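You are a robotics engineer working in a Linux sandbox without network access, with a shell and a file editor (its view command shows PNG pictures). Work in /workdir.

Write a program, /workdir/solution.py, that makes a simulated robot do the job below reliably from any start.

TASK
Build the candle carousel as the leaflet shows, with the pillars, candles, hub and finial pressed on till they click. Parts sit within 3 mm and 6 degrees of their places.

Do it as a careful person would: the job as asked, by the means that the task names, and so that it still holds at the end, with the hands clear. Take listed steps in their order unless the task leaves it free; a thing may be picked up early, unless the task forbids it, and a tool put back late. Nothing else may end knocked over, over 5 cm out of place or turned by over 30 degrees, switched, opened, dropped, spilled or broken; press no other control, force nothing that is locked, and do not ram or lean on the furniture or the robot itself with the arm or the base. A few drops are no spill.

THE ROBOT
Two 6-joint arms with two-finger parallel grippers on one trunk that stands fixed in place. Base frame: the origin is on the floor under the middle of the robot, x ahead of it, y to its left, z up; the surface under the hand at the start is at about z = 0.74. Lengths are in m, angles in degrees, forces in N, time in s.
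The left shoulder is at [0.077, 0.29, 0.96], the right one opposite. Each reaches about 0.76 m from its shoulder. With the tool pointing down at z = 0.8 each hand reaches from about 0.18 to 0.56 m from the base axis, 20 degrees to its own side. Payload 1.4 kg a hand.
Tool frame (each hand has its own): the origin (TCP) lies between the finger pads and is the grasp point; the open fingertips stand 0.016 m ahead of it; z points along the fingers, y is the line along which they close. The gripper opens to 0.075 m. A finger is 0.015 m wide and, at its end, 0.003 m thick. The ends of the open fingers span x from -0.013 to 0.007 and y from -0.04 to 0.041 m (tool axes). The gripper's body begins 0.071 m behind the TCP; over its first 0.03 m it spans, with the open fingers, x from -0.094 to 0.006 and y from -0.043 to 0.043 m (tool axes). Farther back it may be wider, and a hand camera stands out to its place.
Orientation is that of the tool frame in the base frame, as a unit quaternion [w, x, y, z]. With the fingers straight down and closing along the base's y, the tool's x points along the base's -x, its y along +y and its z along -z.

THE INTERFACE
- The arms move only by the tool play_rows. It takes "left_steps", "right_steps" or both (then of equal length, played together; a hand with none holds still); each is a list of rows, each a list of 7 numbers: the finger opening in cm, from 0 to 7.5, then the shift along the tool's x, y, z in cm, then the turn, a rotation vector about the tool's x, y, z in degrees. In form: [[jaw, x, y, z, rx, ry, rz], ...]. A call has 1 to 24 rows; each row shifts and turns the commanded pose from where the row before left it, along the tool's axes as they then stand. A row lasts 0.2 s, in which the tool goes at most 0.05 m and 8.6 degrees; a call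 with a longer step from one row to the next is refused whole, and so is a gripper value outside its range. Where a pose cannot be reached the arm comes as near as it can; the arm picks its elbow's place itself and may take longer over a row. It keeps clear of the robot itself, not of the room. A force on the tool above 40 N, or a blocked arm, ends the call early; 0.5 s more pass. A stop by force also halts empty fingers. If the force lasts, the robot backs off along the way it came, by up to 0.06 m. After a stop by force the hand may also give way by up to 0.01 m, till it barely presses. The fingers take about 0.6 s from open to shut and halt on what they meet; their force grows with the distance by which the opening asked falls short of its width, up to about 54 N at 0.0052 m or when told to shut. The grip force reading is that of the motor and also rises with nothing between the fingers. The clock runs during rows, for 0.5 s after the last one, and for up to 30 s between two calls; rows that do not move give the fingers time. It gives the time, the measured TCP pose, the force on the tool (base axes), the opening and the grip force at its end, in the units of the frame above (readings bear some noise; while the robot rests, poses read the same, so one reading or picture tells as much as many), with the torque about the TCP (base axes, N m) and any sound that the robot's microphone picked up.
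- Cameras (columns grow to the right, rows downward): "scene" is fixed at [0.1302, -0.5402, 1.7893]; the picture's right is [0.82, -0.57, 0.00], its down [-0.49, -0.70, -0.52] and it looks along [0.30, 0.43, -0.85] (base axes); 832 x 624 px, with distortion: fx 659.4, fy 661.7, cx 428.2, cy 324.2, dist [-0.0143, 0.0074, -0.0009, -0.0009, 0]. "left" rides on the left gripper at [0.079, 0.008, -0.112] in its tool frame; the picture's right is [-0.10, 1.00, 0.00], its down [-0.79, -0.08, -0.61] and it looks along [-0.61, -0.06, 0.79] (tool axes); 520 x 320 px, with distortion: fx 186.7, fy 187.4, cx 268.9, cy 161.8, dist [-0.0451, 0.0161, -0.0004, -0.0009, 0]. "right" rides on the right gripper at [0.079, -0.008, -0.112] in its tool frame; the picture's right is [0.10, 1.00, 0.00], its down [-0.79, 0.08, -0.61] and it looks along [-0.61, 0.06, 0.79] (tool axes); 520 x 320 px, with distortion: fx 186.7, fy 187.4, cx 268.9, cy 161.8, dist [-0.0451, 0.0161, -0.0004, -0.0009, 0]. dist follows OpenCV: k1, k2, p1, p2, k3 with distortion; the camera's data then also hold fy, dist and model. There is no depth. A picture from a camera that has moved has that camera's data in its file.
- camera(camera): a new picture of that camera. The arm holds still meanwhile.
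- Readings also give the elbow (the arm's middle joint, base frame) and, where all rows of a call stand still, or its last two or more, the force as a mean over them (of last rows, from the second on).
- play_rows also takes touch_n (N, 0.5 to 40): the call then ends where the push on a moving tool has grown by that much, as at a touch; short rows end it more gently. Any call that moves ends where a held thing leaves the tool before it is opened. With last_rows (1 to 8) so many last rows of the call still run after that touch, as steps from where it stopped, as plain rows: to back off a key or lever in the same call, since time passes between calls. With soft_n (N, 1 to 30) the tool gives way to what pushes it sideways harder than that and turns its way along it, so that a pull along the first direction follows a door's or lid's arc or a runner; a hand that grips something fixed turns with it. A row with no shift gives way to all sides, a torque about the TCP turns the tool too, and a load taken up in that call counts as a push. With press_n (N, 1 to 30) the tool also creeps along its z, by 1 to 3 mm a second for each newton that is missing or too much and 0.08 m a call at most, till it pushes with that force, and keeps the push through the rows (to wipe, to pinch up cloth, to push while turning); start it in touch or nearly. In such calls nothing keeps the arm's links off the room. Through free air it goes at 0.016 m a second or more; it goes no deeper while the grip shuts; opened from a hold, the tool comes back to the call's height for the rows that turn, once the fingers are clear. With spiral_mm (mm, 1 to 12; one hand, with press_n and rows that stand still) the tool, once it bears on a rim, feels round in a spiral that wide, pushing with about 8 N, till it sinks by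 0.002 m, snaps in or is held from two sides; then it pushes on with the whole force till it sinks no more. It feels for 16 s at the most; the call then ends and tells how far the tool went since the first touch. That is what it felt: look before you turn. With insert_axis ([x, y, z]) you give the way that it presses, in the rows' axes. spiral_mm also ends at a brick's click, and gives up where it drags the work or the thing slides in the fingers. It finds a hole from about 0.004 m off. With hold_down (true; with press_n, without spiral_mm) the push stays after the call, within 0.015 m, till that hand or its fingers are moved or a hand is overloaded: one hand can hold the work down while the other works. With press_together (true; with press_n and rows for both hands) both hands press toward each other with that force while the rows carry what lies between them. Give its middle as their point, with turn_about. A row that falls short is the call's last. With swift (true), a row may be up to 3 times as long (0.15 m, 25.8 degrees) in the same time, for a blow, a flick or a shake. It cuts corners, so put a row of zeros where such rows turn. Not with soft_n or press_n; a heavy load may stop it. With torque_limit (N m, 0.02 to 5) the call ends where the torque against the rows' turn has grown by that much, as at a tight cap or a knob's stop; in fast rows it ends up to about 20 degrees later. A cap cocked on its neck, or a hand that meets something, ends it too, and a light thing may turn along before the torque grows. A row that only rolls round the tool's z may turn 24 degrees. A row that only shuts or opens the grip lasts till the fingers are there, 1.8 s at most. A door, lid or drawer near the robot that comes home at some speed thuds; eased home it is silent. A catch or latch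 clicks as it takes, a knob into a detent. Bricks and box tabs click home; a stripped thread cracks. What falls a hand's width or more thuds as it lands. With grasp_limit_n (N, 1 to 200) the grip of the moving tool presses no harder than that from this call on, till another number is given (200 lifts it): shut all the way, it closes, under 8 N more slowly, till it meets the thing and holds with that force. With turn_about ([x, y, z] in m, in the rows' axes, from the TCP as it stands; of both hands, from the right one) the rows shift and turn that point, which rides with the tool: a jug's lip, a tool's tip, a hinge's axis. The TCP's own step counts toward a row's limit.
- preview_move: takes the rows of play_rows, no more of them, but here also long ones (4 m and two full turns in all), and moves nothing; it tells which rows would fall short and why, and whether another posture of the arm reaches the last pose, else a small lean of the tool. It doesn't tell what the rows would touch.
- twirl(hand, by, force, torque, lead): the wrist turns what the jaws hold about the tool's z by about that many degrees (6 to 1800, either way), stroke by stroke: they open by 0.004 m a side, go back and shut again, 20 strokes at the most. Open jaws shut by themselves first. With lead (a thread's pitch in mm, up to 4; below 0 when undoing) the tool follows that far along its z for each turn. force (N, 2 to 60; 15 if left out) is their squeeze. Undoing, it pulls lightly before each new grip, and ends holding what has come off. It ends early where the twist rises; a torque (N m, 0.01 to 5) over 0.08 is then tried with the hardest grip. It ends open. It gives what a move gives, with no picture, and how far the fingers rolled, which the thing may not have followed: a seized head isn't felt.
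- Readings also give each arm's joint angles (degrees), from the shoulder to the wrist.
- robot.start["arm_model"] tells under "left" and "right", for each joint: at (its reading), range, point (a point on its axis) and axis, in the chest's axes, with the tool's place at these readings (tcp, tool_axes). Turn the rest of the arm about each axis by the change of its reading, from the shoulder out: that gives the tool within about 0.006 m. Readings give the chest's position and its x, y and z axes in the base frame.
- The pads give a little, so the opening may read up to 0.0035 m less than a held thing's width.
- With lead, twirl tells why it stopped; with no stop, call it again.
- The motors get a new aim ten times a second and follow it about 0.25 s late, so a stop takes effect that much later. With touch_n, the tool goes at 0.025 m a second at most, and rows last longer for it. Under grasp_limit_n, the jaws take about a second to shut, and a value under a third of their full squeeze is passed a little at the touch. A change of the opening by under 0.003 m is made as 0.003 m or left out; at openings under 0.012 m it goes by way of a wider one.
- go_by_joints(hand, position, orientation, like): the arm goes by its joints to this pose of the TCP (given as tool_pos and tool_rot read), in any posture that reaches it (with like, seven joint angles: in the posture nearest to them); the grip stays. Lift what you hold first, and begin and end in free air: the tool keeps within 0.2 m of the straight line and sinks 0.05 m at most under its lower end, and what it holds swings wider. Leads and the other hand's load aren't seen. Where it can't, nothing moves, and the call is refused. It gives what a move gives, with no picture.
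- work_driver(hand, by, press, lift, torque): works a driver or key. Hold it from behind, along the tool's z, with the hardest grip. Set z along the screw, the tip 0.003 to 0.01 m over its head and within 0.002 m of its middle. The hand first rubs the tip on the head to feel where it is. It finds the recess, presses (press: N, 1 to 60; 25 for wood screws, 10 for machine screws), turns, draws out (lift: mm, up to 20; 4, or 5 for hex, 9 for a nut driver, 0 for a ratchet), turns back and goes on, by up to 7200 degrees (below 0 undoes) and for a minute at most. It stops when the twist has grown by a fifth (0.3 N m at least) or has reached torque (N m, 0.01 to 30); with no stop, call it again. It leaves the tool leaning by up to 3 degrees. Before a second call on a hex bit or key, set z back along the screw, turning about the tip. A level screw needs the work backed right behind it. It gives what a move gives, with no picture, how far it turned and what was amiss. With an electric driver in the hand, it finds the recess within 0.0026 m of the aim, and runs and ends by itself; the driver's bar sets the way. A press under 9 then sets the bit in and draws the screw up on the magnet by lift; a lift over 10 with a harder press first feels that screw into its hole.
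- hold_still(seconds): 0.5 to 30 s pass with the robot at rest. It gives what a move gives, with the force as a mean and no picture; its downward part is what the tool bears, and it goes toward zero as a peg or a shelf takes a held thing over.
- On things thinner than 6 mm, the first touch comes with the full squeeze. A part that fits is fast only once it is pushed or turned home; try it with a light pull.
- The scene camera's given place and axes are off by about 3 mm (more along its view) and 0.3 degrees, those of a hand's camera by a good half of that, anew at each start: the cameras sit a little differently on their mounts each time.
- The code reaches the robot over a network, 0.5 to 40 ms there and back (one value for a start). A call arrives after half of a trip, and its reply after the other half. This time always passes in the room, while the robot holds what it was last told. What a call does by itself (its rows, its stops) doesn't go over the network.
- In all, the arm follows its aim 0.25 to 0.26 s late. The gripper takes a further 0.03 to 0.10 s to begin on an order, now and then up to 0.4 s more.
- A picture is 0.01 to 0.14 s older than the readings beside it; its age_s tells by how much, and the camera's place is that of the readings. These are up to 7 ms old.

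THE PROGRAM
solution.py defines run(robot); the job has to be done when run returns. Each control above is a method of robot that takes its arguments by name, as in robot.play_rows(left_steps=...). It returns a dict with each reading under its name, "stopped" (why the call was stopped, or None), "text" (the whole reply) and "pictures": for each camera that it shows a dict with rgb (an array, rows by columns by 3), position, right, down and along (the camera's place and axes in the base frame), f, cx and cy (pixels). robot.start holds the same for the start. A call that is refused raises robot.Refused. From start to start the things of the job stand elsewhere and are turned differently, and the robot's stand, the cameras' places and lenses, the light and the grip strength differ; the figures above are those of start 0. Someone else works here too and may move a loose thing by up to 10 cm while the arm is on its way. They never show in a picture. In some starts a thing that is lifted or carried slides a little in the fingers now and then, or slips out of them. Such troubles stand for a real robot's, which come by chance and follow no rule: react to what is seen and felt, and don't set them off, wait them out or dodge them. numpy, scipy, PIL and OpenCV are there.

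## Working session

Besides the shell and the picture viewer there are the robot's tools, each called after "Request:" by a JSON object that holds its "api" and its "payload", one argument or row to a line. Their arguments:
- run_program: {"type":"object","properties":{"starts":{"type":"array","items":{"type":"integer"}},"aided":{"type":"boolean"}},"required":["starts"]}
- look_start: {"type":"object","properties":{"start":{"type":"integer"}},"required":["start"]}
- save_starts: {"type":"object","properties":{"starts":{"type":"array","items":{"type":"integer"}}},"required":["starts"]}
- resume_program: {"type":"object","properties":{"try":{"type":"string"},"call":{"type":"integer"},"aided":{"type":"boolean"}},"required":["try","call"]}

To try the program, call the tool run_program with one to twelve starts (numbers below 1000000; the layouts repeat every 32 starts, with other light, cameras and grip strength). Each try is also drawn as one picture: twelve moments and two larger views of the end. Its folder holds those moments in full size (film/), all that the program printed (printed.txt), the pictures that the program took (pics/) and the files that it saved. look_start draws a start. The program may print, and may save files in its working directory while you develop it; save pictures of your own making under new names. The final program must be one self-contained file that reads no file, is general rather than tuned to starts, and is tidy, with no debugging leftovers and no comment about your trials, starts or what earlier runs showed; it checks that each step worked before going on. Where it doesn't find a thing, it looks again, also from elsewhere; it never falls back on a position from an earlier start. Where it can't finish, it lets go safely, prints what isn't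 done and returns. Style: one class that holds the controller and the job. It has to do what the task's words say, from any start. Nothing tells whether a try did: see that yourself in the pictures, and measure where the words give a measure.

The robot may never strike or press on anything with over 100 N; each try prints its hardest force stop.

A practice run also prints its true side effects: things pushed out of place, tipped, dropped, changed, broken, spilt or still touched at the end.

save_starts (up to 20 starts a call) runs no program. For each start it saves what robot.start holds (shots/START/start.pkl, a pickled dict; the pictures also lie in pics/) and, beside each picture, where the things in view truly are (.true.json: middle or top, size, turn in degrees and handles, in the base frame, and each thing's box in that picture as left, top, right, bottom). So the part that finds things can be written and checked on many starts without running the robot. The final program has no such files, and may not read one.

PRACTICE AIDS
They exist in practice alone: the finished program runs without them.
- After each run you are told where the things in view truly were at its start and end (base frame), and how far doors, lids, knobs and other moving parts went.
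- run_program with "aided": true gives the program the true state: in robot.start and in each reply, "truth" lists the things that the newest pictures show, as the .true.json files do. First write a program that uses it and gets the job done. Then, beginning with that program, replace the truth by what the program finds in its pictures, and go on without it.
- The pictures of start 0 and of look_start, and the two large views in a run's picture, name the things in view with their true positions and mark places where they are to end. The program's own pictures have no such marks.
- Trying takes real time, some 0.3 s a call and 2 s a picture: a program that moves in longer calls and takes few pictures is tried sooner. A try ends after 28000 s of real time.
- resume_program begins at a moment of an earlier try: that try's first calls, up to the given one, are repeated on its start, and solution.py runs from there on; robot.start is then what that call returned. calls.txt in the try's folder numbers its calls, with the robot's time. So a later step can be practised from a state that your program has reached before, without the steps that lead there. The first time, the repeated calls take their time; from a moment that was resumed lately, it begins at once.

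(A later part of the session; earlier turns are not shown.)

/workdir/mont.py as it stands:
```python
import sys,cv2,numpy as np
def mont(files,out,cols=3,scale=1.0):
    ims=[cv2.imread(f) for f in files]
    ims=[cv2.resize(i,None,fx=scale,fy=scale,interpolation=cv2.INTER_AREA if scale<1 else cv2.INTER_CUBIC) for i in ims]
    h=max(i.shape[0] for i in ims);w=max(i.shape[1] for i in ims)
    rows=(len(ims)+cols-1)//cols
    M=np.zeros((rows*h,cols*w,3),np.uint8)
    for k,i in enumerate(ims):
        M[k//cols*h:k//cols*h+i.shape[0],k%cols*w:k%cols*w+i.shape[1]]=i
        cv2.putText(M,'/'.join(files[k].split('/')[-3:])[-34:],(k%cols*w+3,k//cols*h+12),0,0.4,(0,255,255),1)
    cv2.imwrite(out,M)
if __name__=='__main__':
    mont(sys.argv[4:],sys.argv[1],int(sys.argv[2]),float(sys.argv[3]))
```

View /workdir/v/m.png

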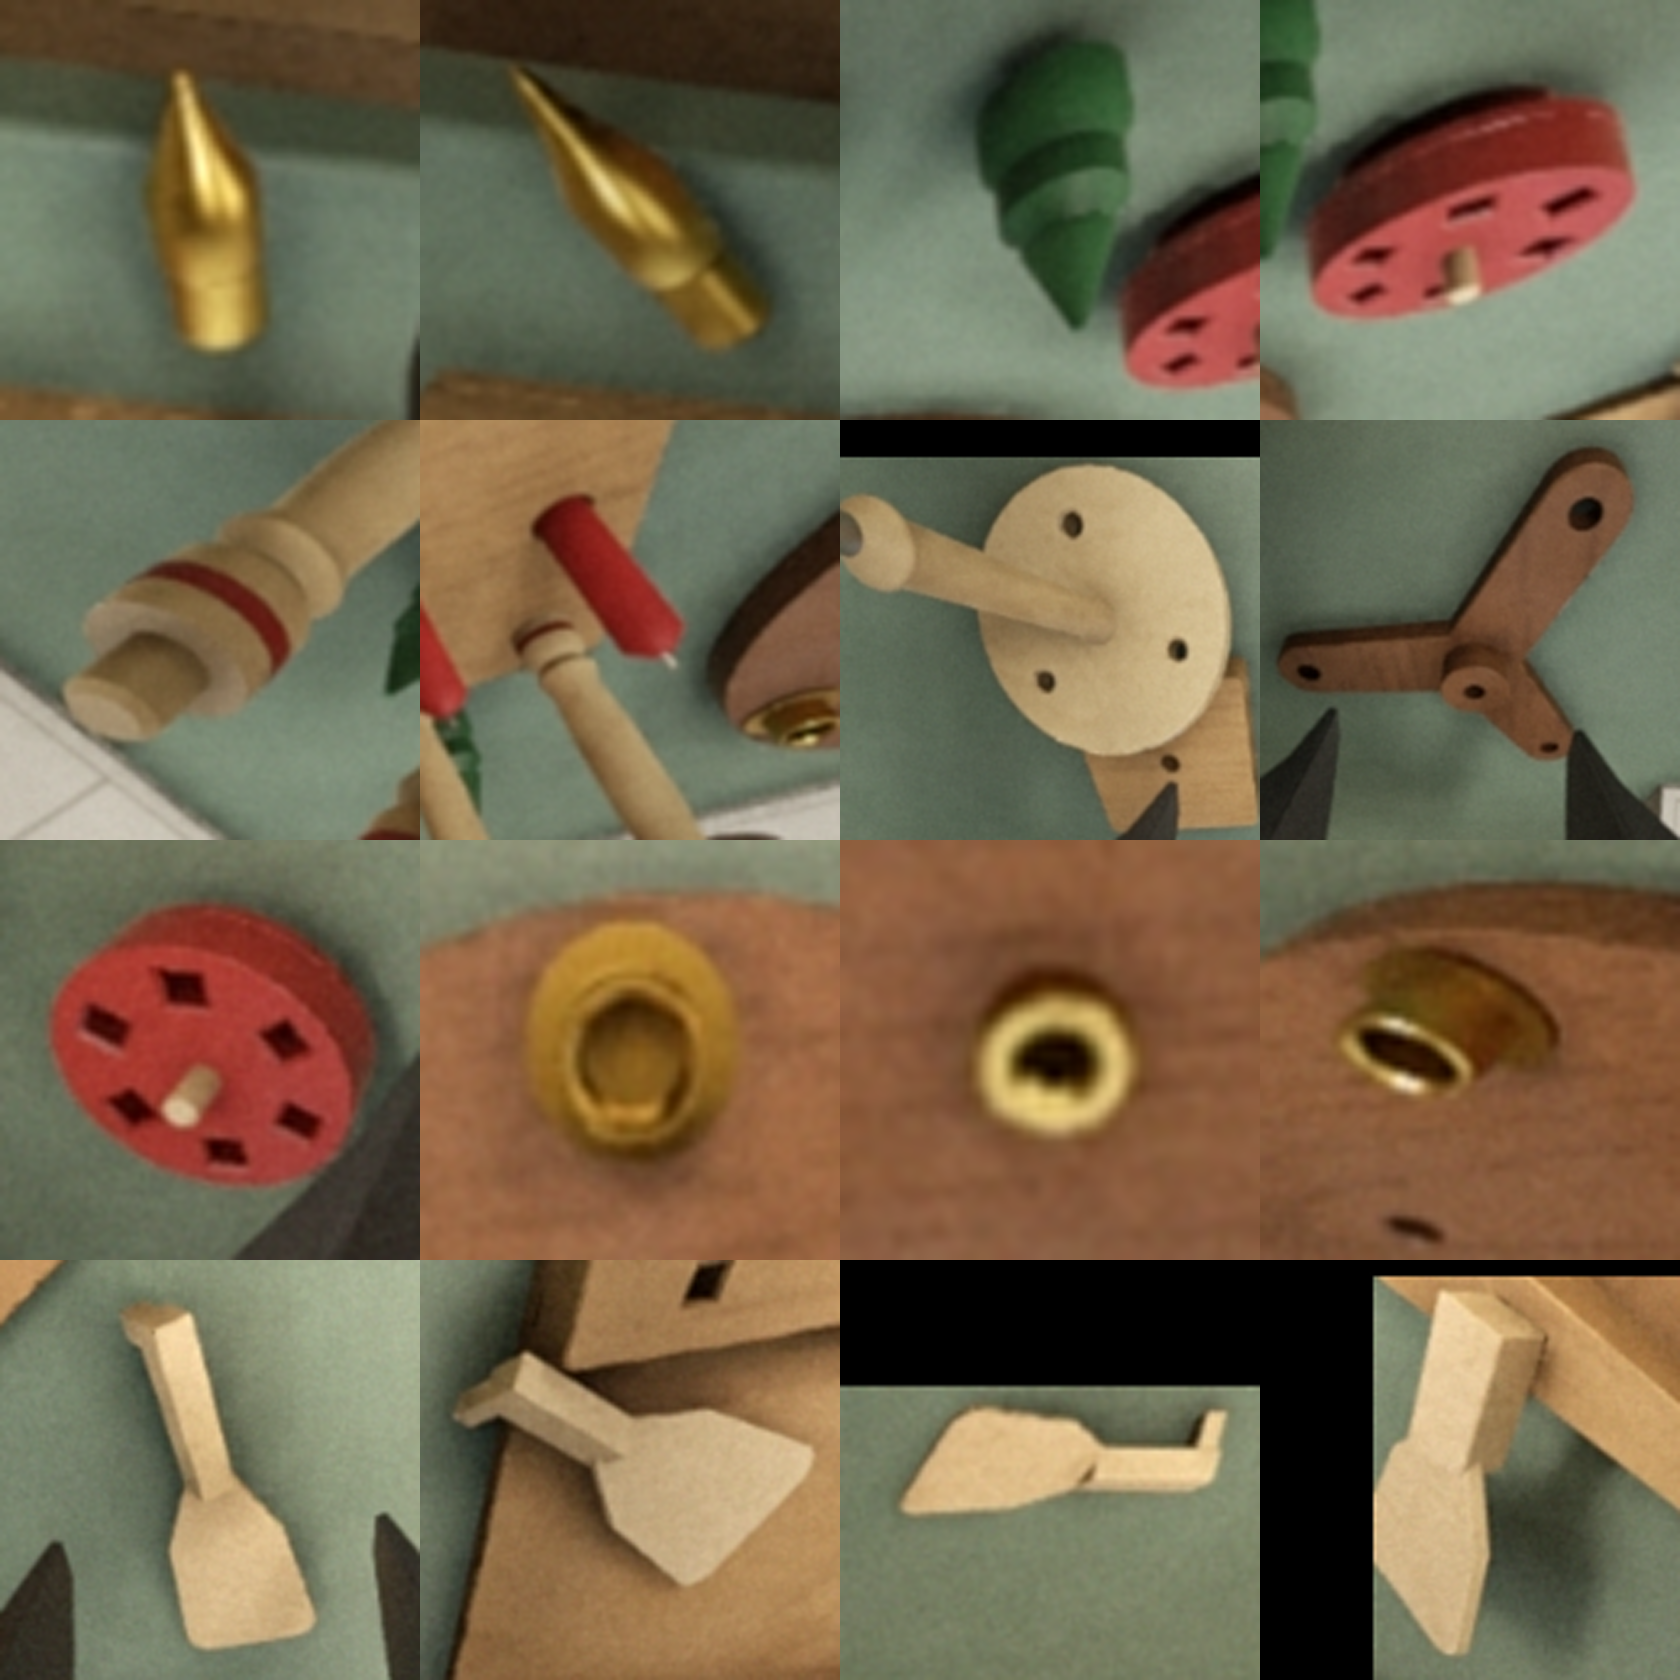

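```bash
cd /workdir; cat > rect.py <<'E'
import pickle,cv2,numpy as np,sys
def proj(p,P):
    X=(P-p['position'])@np.array([p['right'],p['down'],p['along']]).T
    x,y=X[...,0]/X[...,2],X[...,1]/X[...,2];k1,k2,p1,p2,k3=p['dist'];r=x*x+y*y;g=1+k1*r+k2*r*r
    return np.stack([p['f']*(x*g+2*p1*x*y+p2*(r+2*x*x))+p['cx'],p['fy']*(y*g+p1*(r+2*y*y)+2*p2*x*y)+p['cy']],-1)
def rect(s,c,z,half,yaw=0,px=560):
    p=pickle.load(open(f'shots/{s}/start.pkl','rb'))['pictures']['scene']
    u=np.linspace(-half,half,px);X,Y=np.meshgrid(u,-u);a=np.radians(yaw)
    P=np.stack([c[0]+X*np.cos(a)-Y*np.sin(a),c[1]+X*np.sin(a)+Y*np.cos(a),0*X+z],-1)
    m=proj(p,P).astype(np.float32);im=cv2.remap(p['rgb'][...,::-1].copy(),m[...,0],m[...,1],cv2.INTER_CUBIC)
    for k in np.arange(-0.2,0.2,0.02):
        i=int((k+half)/(2*half)*(px-1))
        if 0<=i<px:
            cv2.line(im,(i,0),(i,8),(0,0,255));cv2.putText(im,f'{k*1000:.0f}',(i-8,20),0,0.33,(255,255,255))
            cv2.line(im,(0,px-1-i),(8,px-1-i),(0,0,255));cv2.putText(im,f'{k*1000:.0f}',(10,px-i+2),0,0.33,(255,255,255))
    return im
L=[rect(4,(.505,.009),.756,.13,-95),rect(26,(.42,-.13),.757,.11,0),rect(4,(.651,-.385),.75,.1,-78),rect(2,(.40,.385),.765,.15,-3),rect(26,(.42,-.31),.77,.1,0),rect(9,(.42,-.44),.77,.13,0)]
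cv2.imwrite('v/m.png',np.vstack([np.hstack(L[i:i+3]) for i in (0,3)]))
E
python3 rect.py; python3 mont.py v/m2.png 3 0.66 shots/{18,19,20,21,22,23,24,30,31}/pics/000_scene.png
```

```text
(no output)
```

View /workdir/v/m.png

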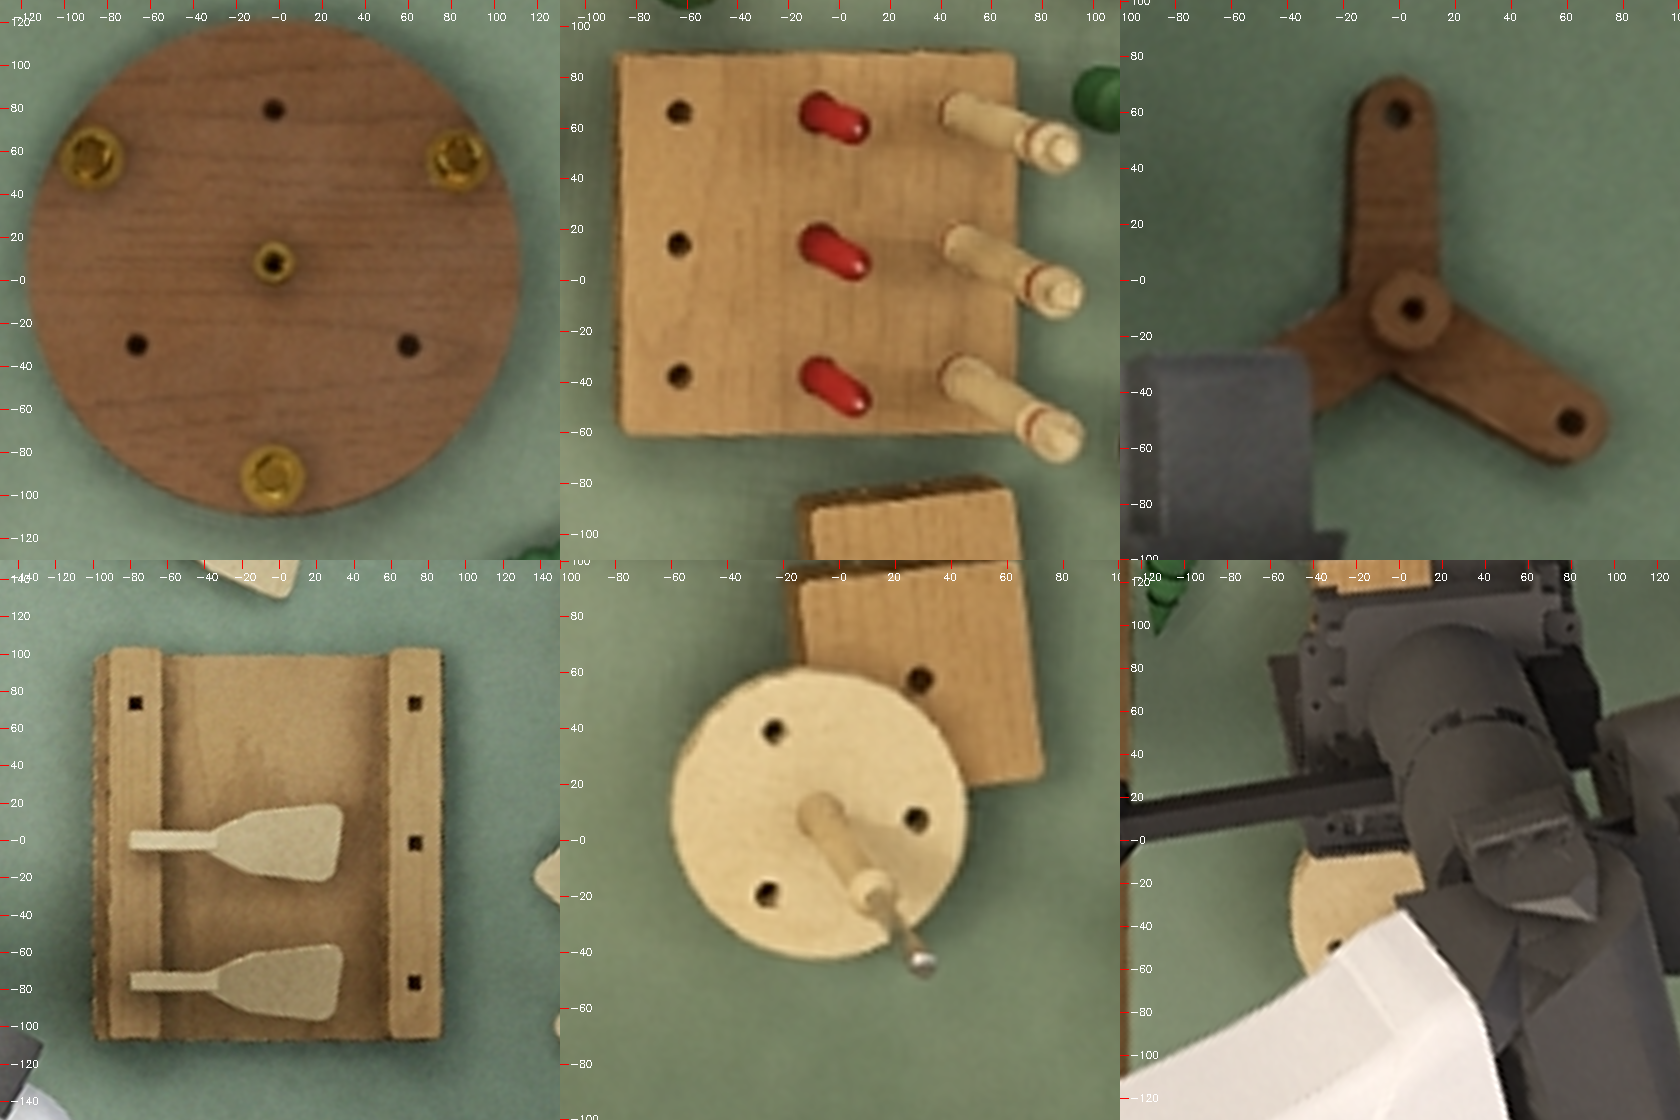

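View /workdir/v/m2.png

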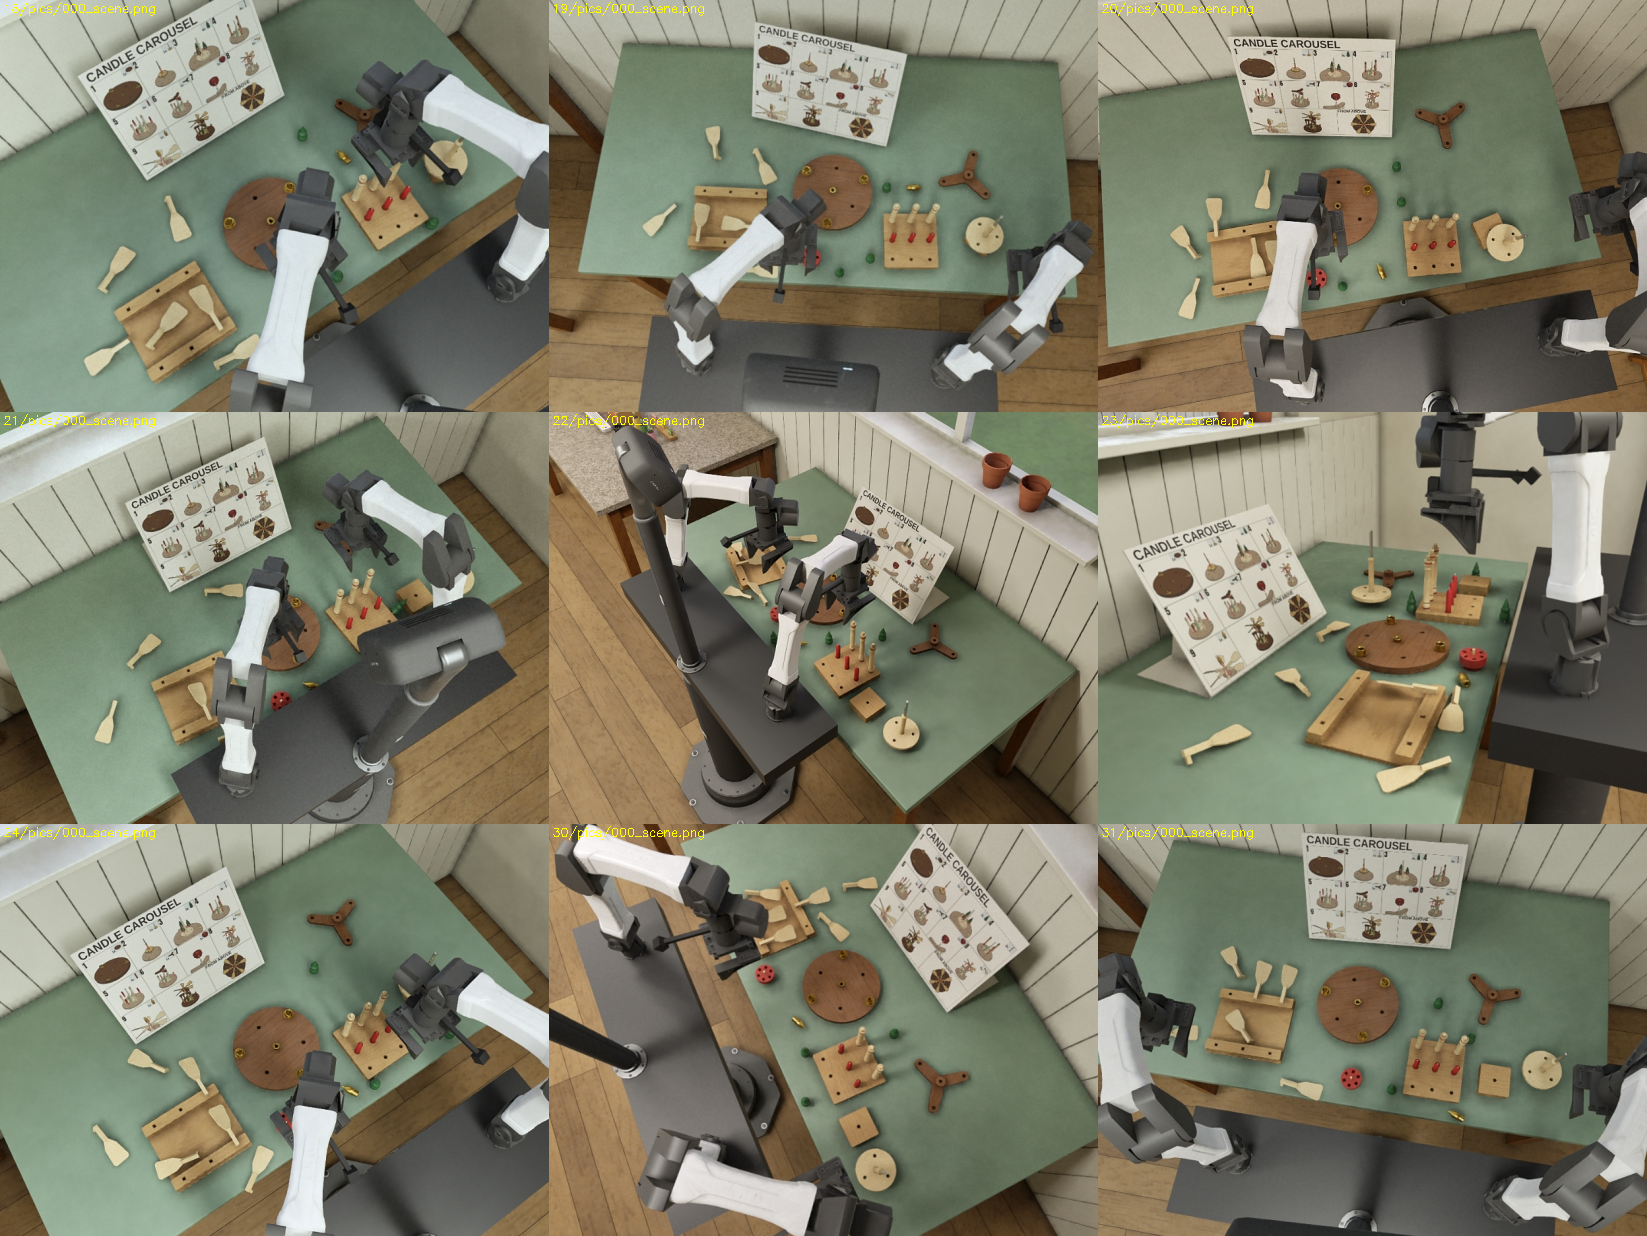

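```bash
cd /workdir; mkdir -p src; cat > src/a_geometry.py <<'E'
import math
from dataclasses import dataclass, field

import cv2
import numpy as np
from scipy.spatial import ConvexHull
from scipy.spatial.transform import Rotation

MM = 1e-3
DEG = math.pi / 180
X, Y, Z = np.eye(3)
HANDS = ("left", "right")

# ---------------------------------------------------------------- poses


def unit(v):
    return v / np.maximum(np.linalg.norm(v, axis=-1, keepdims=True), 1e-12)


def skew(v):
    return np.array([[0, -v[2], v[1]], [v[2], 0, -v[0]], [-v[1], v[0], 0.0]])


def rot(v):
    """Rotation matrix of a rotation vector."""
    angle = math.sqrt(v[0] ** 2 + v[1] ** 2 + v[2] ** 2)
    if angle < 1e-12:
        return np.eye(3)
    k = skew(np.asarray(v) / angle)
    return np.eye(3) + math.sin(angle) * k + (1 - math.cos(angle)) * k @ k


def rotvec(R):
    return Rotation.from_matrix(R).as_rotvec()


def pose(p=(0, 0, 0), R=None):
    T = np.eye(4)
    T[:3, 3] = p
    if R is not None:
        T[:3, :3] = R
    return T


def inv(T):
    return pose(-T[:3, :3].T @ T[:3, 3], T[:3, :3].T)


def apply(T, points):
    return np.asarray(points) @ T[:3, :3].T + T[:3, 3]


def spin(angle):
    return pose(R=rot(Z * angle))


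def nudged(T, d):
    """T shifted by d[:3] and turned about its own origin by d[3:], in the outer axes."""
    return pose(T[:3, 3] + d[:3], rot(d[3:]) @ T[:3, :3])


def gap(A, B):
    """The nudge that takes pose A to pose B."""
    return np.r_[B[:3, 3] - A[:3, 3], rotvec(B[:3, :3] @ A[:3, :3].T)]


def raised(T, height):
    return pose(Z * height) @ T


def swing(a, b):
    """The smallest rotation that takes direction a to direction b."""
    axis = np.cross(a, b)
    return rot(unit(axis) * math.atan2(np.linalg.norm(axis), a @ b))


def yaw_of(T):
    return math.atan2(T[1, 0], T[0, 0])


def tilt_of(T):
    return math.acos(np.clip(T[2, 2], -1, 1))


def wrap(angle, period=2 * math.pi):
    return (angle + period / 2) % period - period / 2


def polar(radius, angle, z=0.0):
    return np.array([radius * math.cos(angle), radius * math.sin(angle), z])


def hand_axes(heading, pitch=0.0):
    """Tool axes with level jaws; a positive pitch swings the fingers from down toward the heading."""
    return rot(Z * heading) @ rot(-Y * pitch) @ np.diag([-1.0, 1, -1])
E
cat > src/b_shapes.py <<'E'
from a_geometry import *
# ---------------------------------------------------------------- shapes

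TABLE, PALE, TAN, BROWN, RED, BRASS, GREEN, DARK, HOLE, STEEL, OTHER = range(11)


@dataclass
class Shape:
    """A solid made of upright cone frusta and convex hulls, with sample points on its edges."""
    cones: np.ndarray           # rows of x, y, z0, z1, r0, r1, material
    planes: np.ndarray          # hull by face by (normal, offset)
    hull_material: np.ndarray
    edge_points: np.ndarray
    edge_tangents: np.ndarray
    flanks: np.ndarray          # rows of cone index, share of its height
    spacing: float
    centre: np.ndarray
    radius: float


def lathe(profile, material, at=(0, 0)):
    """Frusta of a turned body from (z, radius[, material]) stations in mm."""
    return [(*at, a[0], b[0], a[1], b[1], a[2] if len(a) > 2 else material)
            for a, b in zip(profile, profile[1:]) if b[0] > a[0] + 1e-6]


def round_hole(z, radius, at=(0, 0)):
    return lathe([(z - 0.1, radius), (z + 0.1, radius)], HOLE, at)


def prism(outline, z0, z1, material, T=np.eye(4)):
    """A convex outline (mm) drawn out from z0 to z1, then moved by T."""
    return apply(T, [(*p, z) for z in (z0, z1) for p in outline]), material


def box(x0, x1, y0, y1, z0, z1, material, T=np.eye(4)):
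    return prism([(x0, y0), (x1, y0), (x1, y1), (x0, y1)], z0, z1, material, T)


def square_hole(z, half, T):
    return box(-half, half, -half, half, z - 0.1, z + 0.1, HOLE, T)


def samples(length, spacing, least=1):
    count = max(least, round(length / spacing))
    return (np.arange(count) + 0.5) / count


def make_shape(cones=(), hulls=(), spacing=1.5):
    points, tangents, flanks, planes, rims = [], [], [], [], set()
    for index, (x, y, z0, z1, r0, r1, material) in enumerate(cones):
        for z, r in [(z1, r1)] if material == HOLE else [(z0, r0), (z1, r1)]:
            if r > 1 and (x, y, z, r) not in rims:
                rims.add((x, y, z, r))
                a = 2 * math.pi * samples(2 * math.pi * r, spacing, 20)
                points.append(np.c_[x + r * np.cos(a), y + r * np.sin(a), z + 0 * a])
                tangents.append(np.c_[-np.sin(a), np.cos(a), 0 * a])
        if z1 - z0 > 1:
            flanks += [(index, s) for s in samples(z1 - z0, spacing)]
    for corners, material in hulls:
        faces = ConvexHull(corners).equations
        faces = faces[np.unique(faces.round(4), axis=0, return_index=True)[1]]
        planes.append(np.vstack([faces * [1, 1, 1, MM], np.tile([0, 0, 0, -1], (20 - len(faces), 1))]))
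        n = len(corners) // 2
        edges = [(n + i, n + (i + 1) % n) for i in range(n)]
        if material != HOLE:
            edges += [(i, (i + 1) % n) for i in range(n)] + [(i, n + i) for i in range(n)]
        for i, j in edges:
            s = samples(np.linalg.norm(corners[j] - corners[i]), spacing, 4 if material == HOLE else 1)
            points.append(corners[i] + s[:, None] * (corners[j] - corners[i]))
            tangents.append(np.tile(unit(corners[j] - corners[i]), (len(s), 1)))
    points = np.vstack(points) * MM
    centre = (points.min(0) + points.max(0)) / 2
    planes = np.array(planes).reshape(-1, 20, 4)
    used = np.abs(planes[..., :3]).sum((0, 2)) > 0
    return Shape(np.array(cones, float).reshape(-1, 7) * ([MM] * 6 + [1]), planes[:, used],
                 np.array([m for _, m in hulls], int), points, np.vstack(tangents),
                 np.array(flanks).reshape(-1, 2), spacing * MM, centre,
                 np.linalg.norm(points - centre, axis=1).max() + 3 * MM)


def hit_cones(cones, origin, rays):
    """Distance, normal and material of each ray's first hit on the frusta."""
    x, y, z0, z1, r0, r1, material = cones.T
    slope = (r1 - r0) / (z1 - z0)
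    ox, oy, r = origin[0] - x, origin[1] - y, r0 + slope * (origin[2] - z0)
    dx, dy, dz = rays.T[:, :, None]
    dz = np.where(np.abs(dz) < 1e-9, 1e-9, dz)
    a = dx * dx + dy * dy - (slope * dz) ** 2
    b = dx * ox + dy * oy - r * slope * dz
    disc = b * b - a * (ox * ox + oy * oy - r * r)
    side = (-b - np.sqrt(np.maximum(disc, 0))) / np.where(np.abs(a) < 1e-12, 1e-12, a)
    z = origin[2] + side * dz
    side = np.where((disc > 0) & (z >= z0) & (z <= z1) & (side > 0), side, np.inf)
    cap = (np.where(dz < 0, z1, z0) - origin[2]) / dz
    on_cap = (ox + cap * dx) ** 2 + (oy + cap * dy) ** 2 <= np.where(dz < 0, r1, r0) ** 2
    t = np.minimum(side, np.where(on_cap & (cap > 0), cap, np.inf))
    k, i = t.argmin(1), np.arange(len(rays))
    t = t[i, k]
    outward = unit(np.c_[ox[k], oy[k]] + np.minimum(t, 9)[:, None] * rays[:, :2])
    normal = np.where((side[i, k] == t)[:, None], unit(np.c_[outward, -slope[k]]), -np.sign(dz) * Z)
    return t, normal, material[k].astype(int)


def hit_hulls(planes, material, origin, rays):
    """Distance, normal and material of each ray's first hit on the convex hulls."""
    rate = np.einsum("nk,hfk->nhf", rays, planes[..., :3])
    t = -(planes[..., :3] @ origin + planes[..., 3]) / np.where(np.abs(rate) < 1e-12, 1e-12, rate)
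    enters = np.where(rate < 0, t, -np.inf)
    near, far = enters.max(2), np.where(rate >= 0, t, np.inf).min(2)
    near = np.where((near < far) & (near > 0), near, np.inf)
    k, i = near.argmin(1), np.arange(len(rays))
    return near[i, k], planes[k, enters[i, k].argmax(1), :3], material[k]


def cast(solids, origin, rays):
    """First hits of unit rays on (shape, pose) pairs: distance, solid index, material, normal."""
    n = len(rays)
    depth, owner = np.full(n, np.inf), np.full(n, -1)
    material, normal = np.full(n, TABLE), np.tile(Z, (n, 1))
    for index, (shape, T) in enumerate(solids):
        to_centre = apply(T, shape.centre) - origin
        reach = to_centre @ to_centre - shape.radius ** 2
        near = np.flatnonzero(rays @ to_centre > (math.sqrt(reach) if reach > 0 else -np.inf))
        if not len(near):
            continue
        local = (origin - T[:3, 3]) @ T[:3, :3], rays[near] @ T[:3, :3]
        hits = [hit_cones(shape.cones, *local)] if len(shape.cones) else []
        if len(shape.planes):
            hits.append(hit_hulls(shape.planes, shape.hull_material, *local))
        for t, facing, kind in hits:
            first = t < depth[near]
            rows = near[first]
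            depth[rows], owner[rows], material[rows] = t[first], index, kind[first]
            normal[rows] = facing[first] @ T[:3, :3].T
    return depth, owner, material, normal


def outline_points(shape, eye):
    """Edge and silhouette samples, with tangents, of a shape seen from a point in its own frame."""
    if not len(shape.flanks):
        return shape.edge_points, shape.edge_tangents
    x, y, z0, z1, r0, r1, _ = shape.cones[shape.flanks[:, 0].astype(int)].T
    share, slope = shape.flanks[:, 1], (r1 - r0) / (z1 - z0)
    cosine = (r0 + slope * (eye[2] - z0)) / np.hypot(eye[0] - x, eye[1] - y)
    points, tangents = [shape.edge_points], [shape.edge_tangents]
    for sign in (-1, 1):
        a = np.arctan2(eye[1] - y, eye[0] - x) + sign * np.arccos(np.clip(cosine, -1, 1))
        r, exists = r0 + share * (r1 - r0), np.abs(cosine) < 1
        points.append(np.c_[x + r * np.cos(a), y + r * np.sin(a), z0 + share * (z1 - z0)][exists])
        tangents.append(unit(np.c_[slope * np.cos(a), slope * np.sin(a), 1 + 0 * a])[exists])
    return np.vstack(points), np.vstack(tangents)
E
cat > devshapes.py <<'E'
"""parametric shapes for calibration"""
import sys; sys.path.insert(0,'/workdir/src')
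from b_shapes import *
import json,os
P0=dict(
base=dict(R=115,h=16,rp=72,hp=4.5,rc=98,dish=15,hd=18,cup=9.2,hc=32,ci=7.6,br=8.5,hb=26,bi=4),
rack=dict(a=75,b=75,h=17,x=55,y=52,r1=4.2,r2=7.6,r3=4.6),
block=dict(a=38,h=25,r=4.3),
tray=dict(a=89,b=105,h=6,x=75,w=14,H=22,s=3.6,y=75),
yoke=dict(r=72,w=15,h=11,hh=4.6,b=14,H=25,c=4),
turntable=dict(pin=3.5,z1=22,R=52,z2=32,rh=34,hh=4,c=8,z3=122,k=9.5,z4=130,rod=3.5,H=197),
tree=dict(t=3.5,z1=14,r1=13,z2=31,r2=7.5,r3=10.5,z3=45,r4=5.5,r5=7.5,H=63),
pillar=dict(p=4,z1=12,R=8.5,z2=15,z3=18,z4=21,z5=25,n=6,z6=29,b=7.5,z7=34,s=6,m=7.3,z8=116,z9=121,z10=125,z11=129,z12=132,z13=135,z14=138,q=4,H=150),
candle=dict(r=7,z1=62,z2=69,t=2,H=74),
hub=dict(b=20,z1=8,R=30,z2=22,rh=21,s=3.6,p=3.5,H=34),
finial=dict(r=6.5,z1=10,n=5.8,z2=12,R=8,z3=22,z4=33,m=3.5,H=46),
vane=dict(p=3,hp=12,w=4.5,hs=9,x0=-3,x1=42,zb=4.5,t=1.2,xa=40,wa=7,xb=64,wb=18,xc=106,wc=22.5,xd=110,wd=18.5,ang=30),
)
P=json.load(open('/workdir/params.json')) if os.path.exists('/workdir/params.json') else {}
P={k:{**v,**{a:b for a,b in P.get(k,{}).items() if a in v}} for k,v in P0.items()}
from types import SimpleNamespace as NS
def build(name,p=None):
    p=NS(**(p or P[name])); c=[];h=[];sp=1.5
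    T3=[k*120*DEG for k in range(3)]
    if name=='base':
        sp=3;c=lathe([(0,p.R),(p.h,p.R)],BROWN)+lathe([(p.h,p.br),(p.hb,p.br)],BRASS)+round_hole(p.hb,p.bi)
        for a in T3:
            at=tuple(polar(p.rc,a+30*DEG)[:2])
            c+=round_hole(p.h,p.hp,tuple(polar(p.rp,a+90*DEG)[:2]))+lathe([(p.h,p.dish),(p.hd,p.dish),(p.hd,p.cup),(p.hc,p.cup)],BRASS,at)+round_hole(p.hc,p.ci,at)
    if name=='rack':
        sp=3;h=[box(-p.a,p.a,-p.b,p.b,0,p.h,TAN)]
        for y in(-p.y,0,p.y):
            for x,r in((-p.x,p.r1),(0,p.r2),(p.x,p.r3)): c+=round_hole(p.h,r,(x,y))
    if name=='block':
        sp=3;h=[box(-p.a,p.a,-p.a,p.a,0,p.h,TAN)];c=round_hole(p.h,p.r)
    if name=='tray':
        sp=3;h=[box(-p.a,p.a,-p.b,p.b,0,p.h,TAN)]
        for x in(-p.x,p.x):
            h+=[box(x-p.w,x+p.w,-p.b,p.b,p.h,p.H,TAN)]+[square_hole(p.H,p.s,pose((x,y,0))) for y in(-p.y,0,p.y)]
    if name=='yoke':
        sp=2;c=lathe([(p.h,p.b),(p.H,p.b)],BROWN)+round_hole(p.H,p.c)
        for a in T3:
            at=tuple(polar(p.r,a+90*DEG)[:2]); c+=lathe([(0,p.w),(p.h,p.w)],BROWN,at)+round_hole(p.h,p.hh,at)
            h+=[box(0,p.r,-p.w,p.w,0,p.h,BROWN,spin(a+90*DEG))]
    if name=='turntable':
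        sp=2;c=lathe([(0,p.pin,STEEL),(p.z1,p.pin),(p.z1,p.R),(p.z2,p.R),(p.z2,p.c),(p.z3,p.c),(p.z3,p.k),(p.z4,p.k),(p.z4,p.rod,STEEL),(p.H,p.rod)],PALE)
        for a in T3: c+=round_hole(p.z2,p.hh,tuple(polar(p.rh,a+90*DEG)[:2]))
    if name=='tree':
        c=lathe([(0,p.t,BROWN),(p.z1,p.t),(p.z1,p.r1),(p.z2,p.r2),(p.z2,p.r3),(p.z3,p.r4),(p.z3,p.r5),(p.H,0.5)],GREEN)
    if name=='pillar':
        c=lathe([(0,p.p),(p.z1,p.p),(p.z1,p.R),(p.z2,p.R,RED),(p.z3,p.R),(p.z4,p.R),(p.z5,p.n),(p.z6,p.b),(p.z7,p.s),(75,p.m),(p.z8,p.s),(p.z9,p.b),(p.z10,p.n),(p.z11,p.R),(p.z12,p.R,RED),(p.z13,p.R),(p.z14,p.R),(p.z14,p.q),(p.H,p.q)],PALE)
    if name=='candle':
        c=lathe([(0,p.r),(p.z1,p.r),(p.z2,p.t)],RED)
    if name=='hub':
        c=lathe([(0,p.b),(p.z1,p.b),(p.z1,p.R),(p.z2,p.R),(p.z2,p.p,PALE),(p.H,p.p)],RED)
        h=[square_hole(p.z2,p.s,spin(k*60*DEG)@pose((p.rh,0,0))) for k in range(6)]
    if name=='finial':
        c=lathe([(0,p.r),(p.z1,p.r),(p.z2,p.n),(p.z3,p.R),(p.z4,p.m),(p.H,0.6)],BRASS)
    if name=='vane':
        half=[(p.xa,p.wa),(p.xb,p.wb),(p.xc,p.wc),(p.xd,p.wd)]
        h=[box(-p.p,p.p,-p.p,p.p,-p.hp,0,PALE),box(p.x0,p.x1,-p.w,p.w,0,p.hs,PALE),prism(half+[(x,-y) for x,y in half[::-1]],-p.t,p.t,PALE,pose((0,0,p.zb),rot(X*p.ang*DEG)))]
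    return c,h,sp
def shape(name,p=None): return make_shape(*build(name,p))
E
cat > src/c_camera.py <<'E'
from b_shapes import *
# ---------------------------------------------------------------- cameras


@dataclass
class View:
    """One picture with its lens and the camera's pose (axes: right, down, along)."""
    camera: str
    image: np.ndarray
    K: np.ndarray
    dist: np.ndarray
    T: np.ndarray


def make_view(camera, picture):
    K = np.array([[picture["f"], 0, picture["cx"]], [0, picture.get("fy", picture["f"]), picture["cy"]], [0, 0, 1]])
    u, _, v = np.linalg.svd(np.column_stack([picture[axis] for axis in ("right", "down", "along")]))
    return View(camera, np.asarray(picture["rgb"], np.float32), K,
                np.array(picture.get("dist", np.zeros(5)), float), pose(picture["position"], u @ v))


def project(view, points, T=None):
    """Pixels and depths of points in the base frame."""
    T = view.T if T is None else T
    local = (points - T[:3, 3]) @ T[:3, :3]
    depth = local[..., 2]
    x, y = (np.clip(local[..., i] / np.maximum(depth, 1e-3), -2.2, 2.2) for i in (0, 1))
    k1, k2, p1, p2, k3 = view.dist
    r = x * x + y * y
    radial = 1 + r * (k1 + r * (k2 + r * k3))
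    u = view.K[0, 0] * (x * radial + 2 * p1 * x * y + p2 * (r + 2 * x * x)) + view.K[0, 2]
    v = view.K[1, 1] * (y * radial + p1 * (r + 2 * y * y) + 2 * p2 * x * y) + view.K[1, 2]
    return np.stack([u, v], -1), depth


def pixel_rays(view, pixels):
    flat = cv2.undistortPoints(np.asarray(pixels, float).reshape(-1, 1, 2), view.K, view.dist).reshape(-1, 2)
    return unit(np.c_[flat, np.ones(len(flat))]) @ view.T[:3, :3].T


def in_picture(view, pixels, border=2):
    height, width = view.image.shape[:2]
    return ((pixels >= border) & (pixels <= [width - 1 - border, height - 1 - border])).all(-1)


def sample(image, pixels):
    """Bilinear samples of an image at a two-dimensional array of pixels."""
    pixels = pixels.astype(np.float32)
    return cv2.remap(image, pixels[..., 0], pixels[..., 1], cv2.INTER_LINEAR, borderMode=cv2.BORDER_REPLICATE)
E
cat > devview.py <<'E'
import sys; sys.path.insert(0,'/workdir/src')
from c_camera import *
def draw(view,solids,scale=2,crop=None,only=None,col=(0,255,255)):
    """overlay visible outline points"""
    im=cv2.resize(np.clip(view.image[...,::-1],0,255).astype(np.uint8),None,fx=scale,fy=scale,interpolation=cv2.INTER_CUBIC)
    eye=view.T[:3,3]
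    for i,(sh,T) in enumerate(solids):
        if only is not None and i not in only: continue
        p,t=outline_points(sh,apply(inv(T),eye)); p=apply(T,p)
        uv,d=project(view,p); ok=(d>0.01)&in_picture(view,uv)
        if not ok.any(): continue
        p=p[ok];uv=uv[ok]
        dep=cast(solids,eye,unit(p-eye))[0]
        for u in uv[dep>np.linalg.norm(p-eye,axis=1)-1e-3]:
            x,y=np.round((u+0.5)*scale-0.5).astype(int); im[y:y+1+(scale>4),x:x+1+(scale>4)]=col
    if crop is not None:
        x,y,w=crop; pad=int(w*scale)+2
        im=cv2.copyMakeBorder(im,pad,pad,pad,pad,0); x0=int((np.clip(x,0,view.image.shape[1])-w/2)*scale)+pad;y0=int((np.clip(y,0,view.image.shape[0])-w/2)*scale)+pad
        im=im[y0:y0+int(w*scale),x0:x0+int(w*scale)]
    return im
def tile(ims,cols,out='/workdir/v/m.png'):
    h=max(i.shape[0] for i in ims);w=max(i.shape[1] for i in ims);rows=(len(ims)+cols-1)//cols
    M=np.zeros((rows*h,cols*w,3),np.uint8)
    for k,i in enumerate(ims): M[k//cols*h:k//cols*h+i.shape[0],k%cols*w:k%cols*w+i.shape[1]]=i
    cv2.imwrite(out,M)
E
cat > t1.py <<'E'
from devview import *; from devshapes import *
import pickle
S={n:shape(n) for n in P}
def world0():
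    W={}
    W['base']=('base',pose((.504,.101,.74))@spin(-93*DEG))
    Tr=pose((.371,-.138,.74))@spin(-2*DEG); W['rack']=('rack',Tr)
    for i,y in enumerate((.052,0,-.052)):
        W[f'pillar{i}']=('pillar',Tr@pose((.055,y,.010)));W[f'candle{i}']=('candle',Tr@pose((0,y,.006)))
    for i,p in enumerate([(.485,-.121),(.272,.006),(.299,-.045)]): W[f'tree{i}']=('tree',pose((*p,.74)))
    W['yoke']=('yoke',pose((.622,-.37,.74))@spin(-167*DEG)@pose((0,-.018,0)))
    W['tray']=('tray',pose((.4115,.39,.74)))
    W['vane4']=('vane',pose((.4865,.39,.763)))
    return W
if __name__=='__main__':
    W=world0(); sol=[(S[n],T) for n,T in W.values()]
    L=pickle.load(open('runs/005_start0/log.pkl','rb'))
    d=pickle.load(open('shots/0/start.pkl','rb'))
    ims=[draw(make_view('right',L[i]['pic']),sol,1.6) for i in (1,5,8,14)]+[draw(make_view('left',d['pictures']['left']),sol,1.6)]
    ims.append(draw(make_view('scene',L[0]['pic']),sol,1.6)[200:712,300:1132])
    tile(ims,2)
E
python3 t1.py
```

```text
(no output)
```

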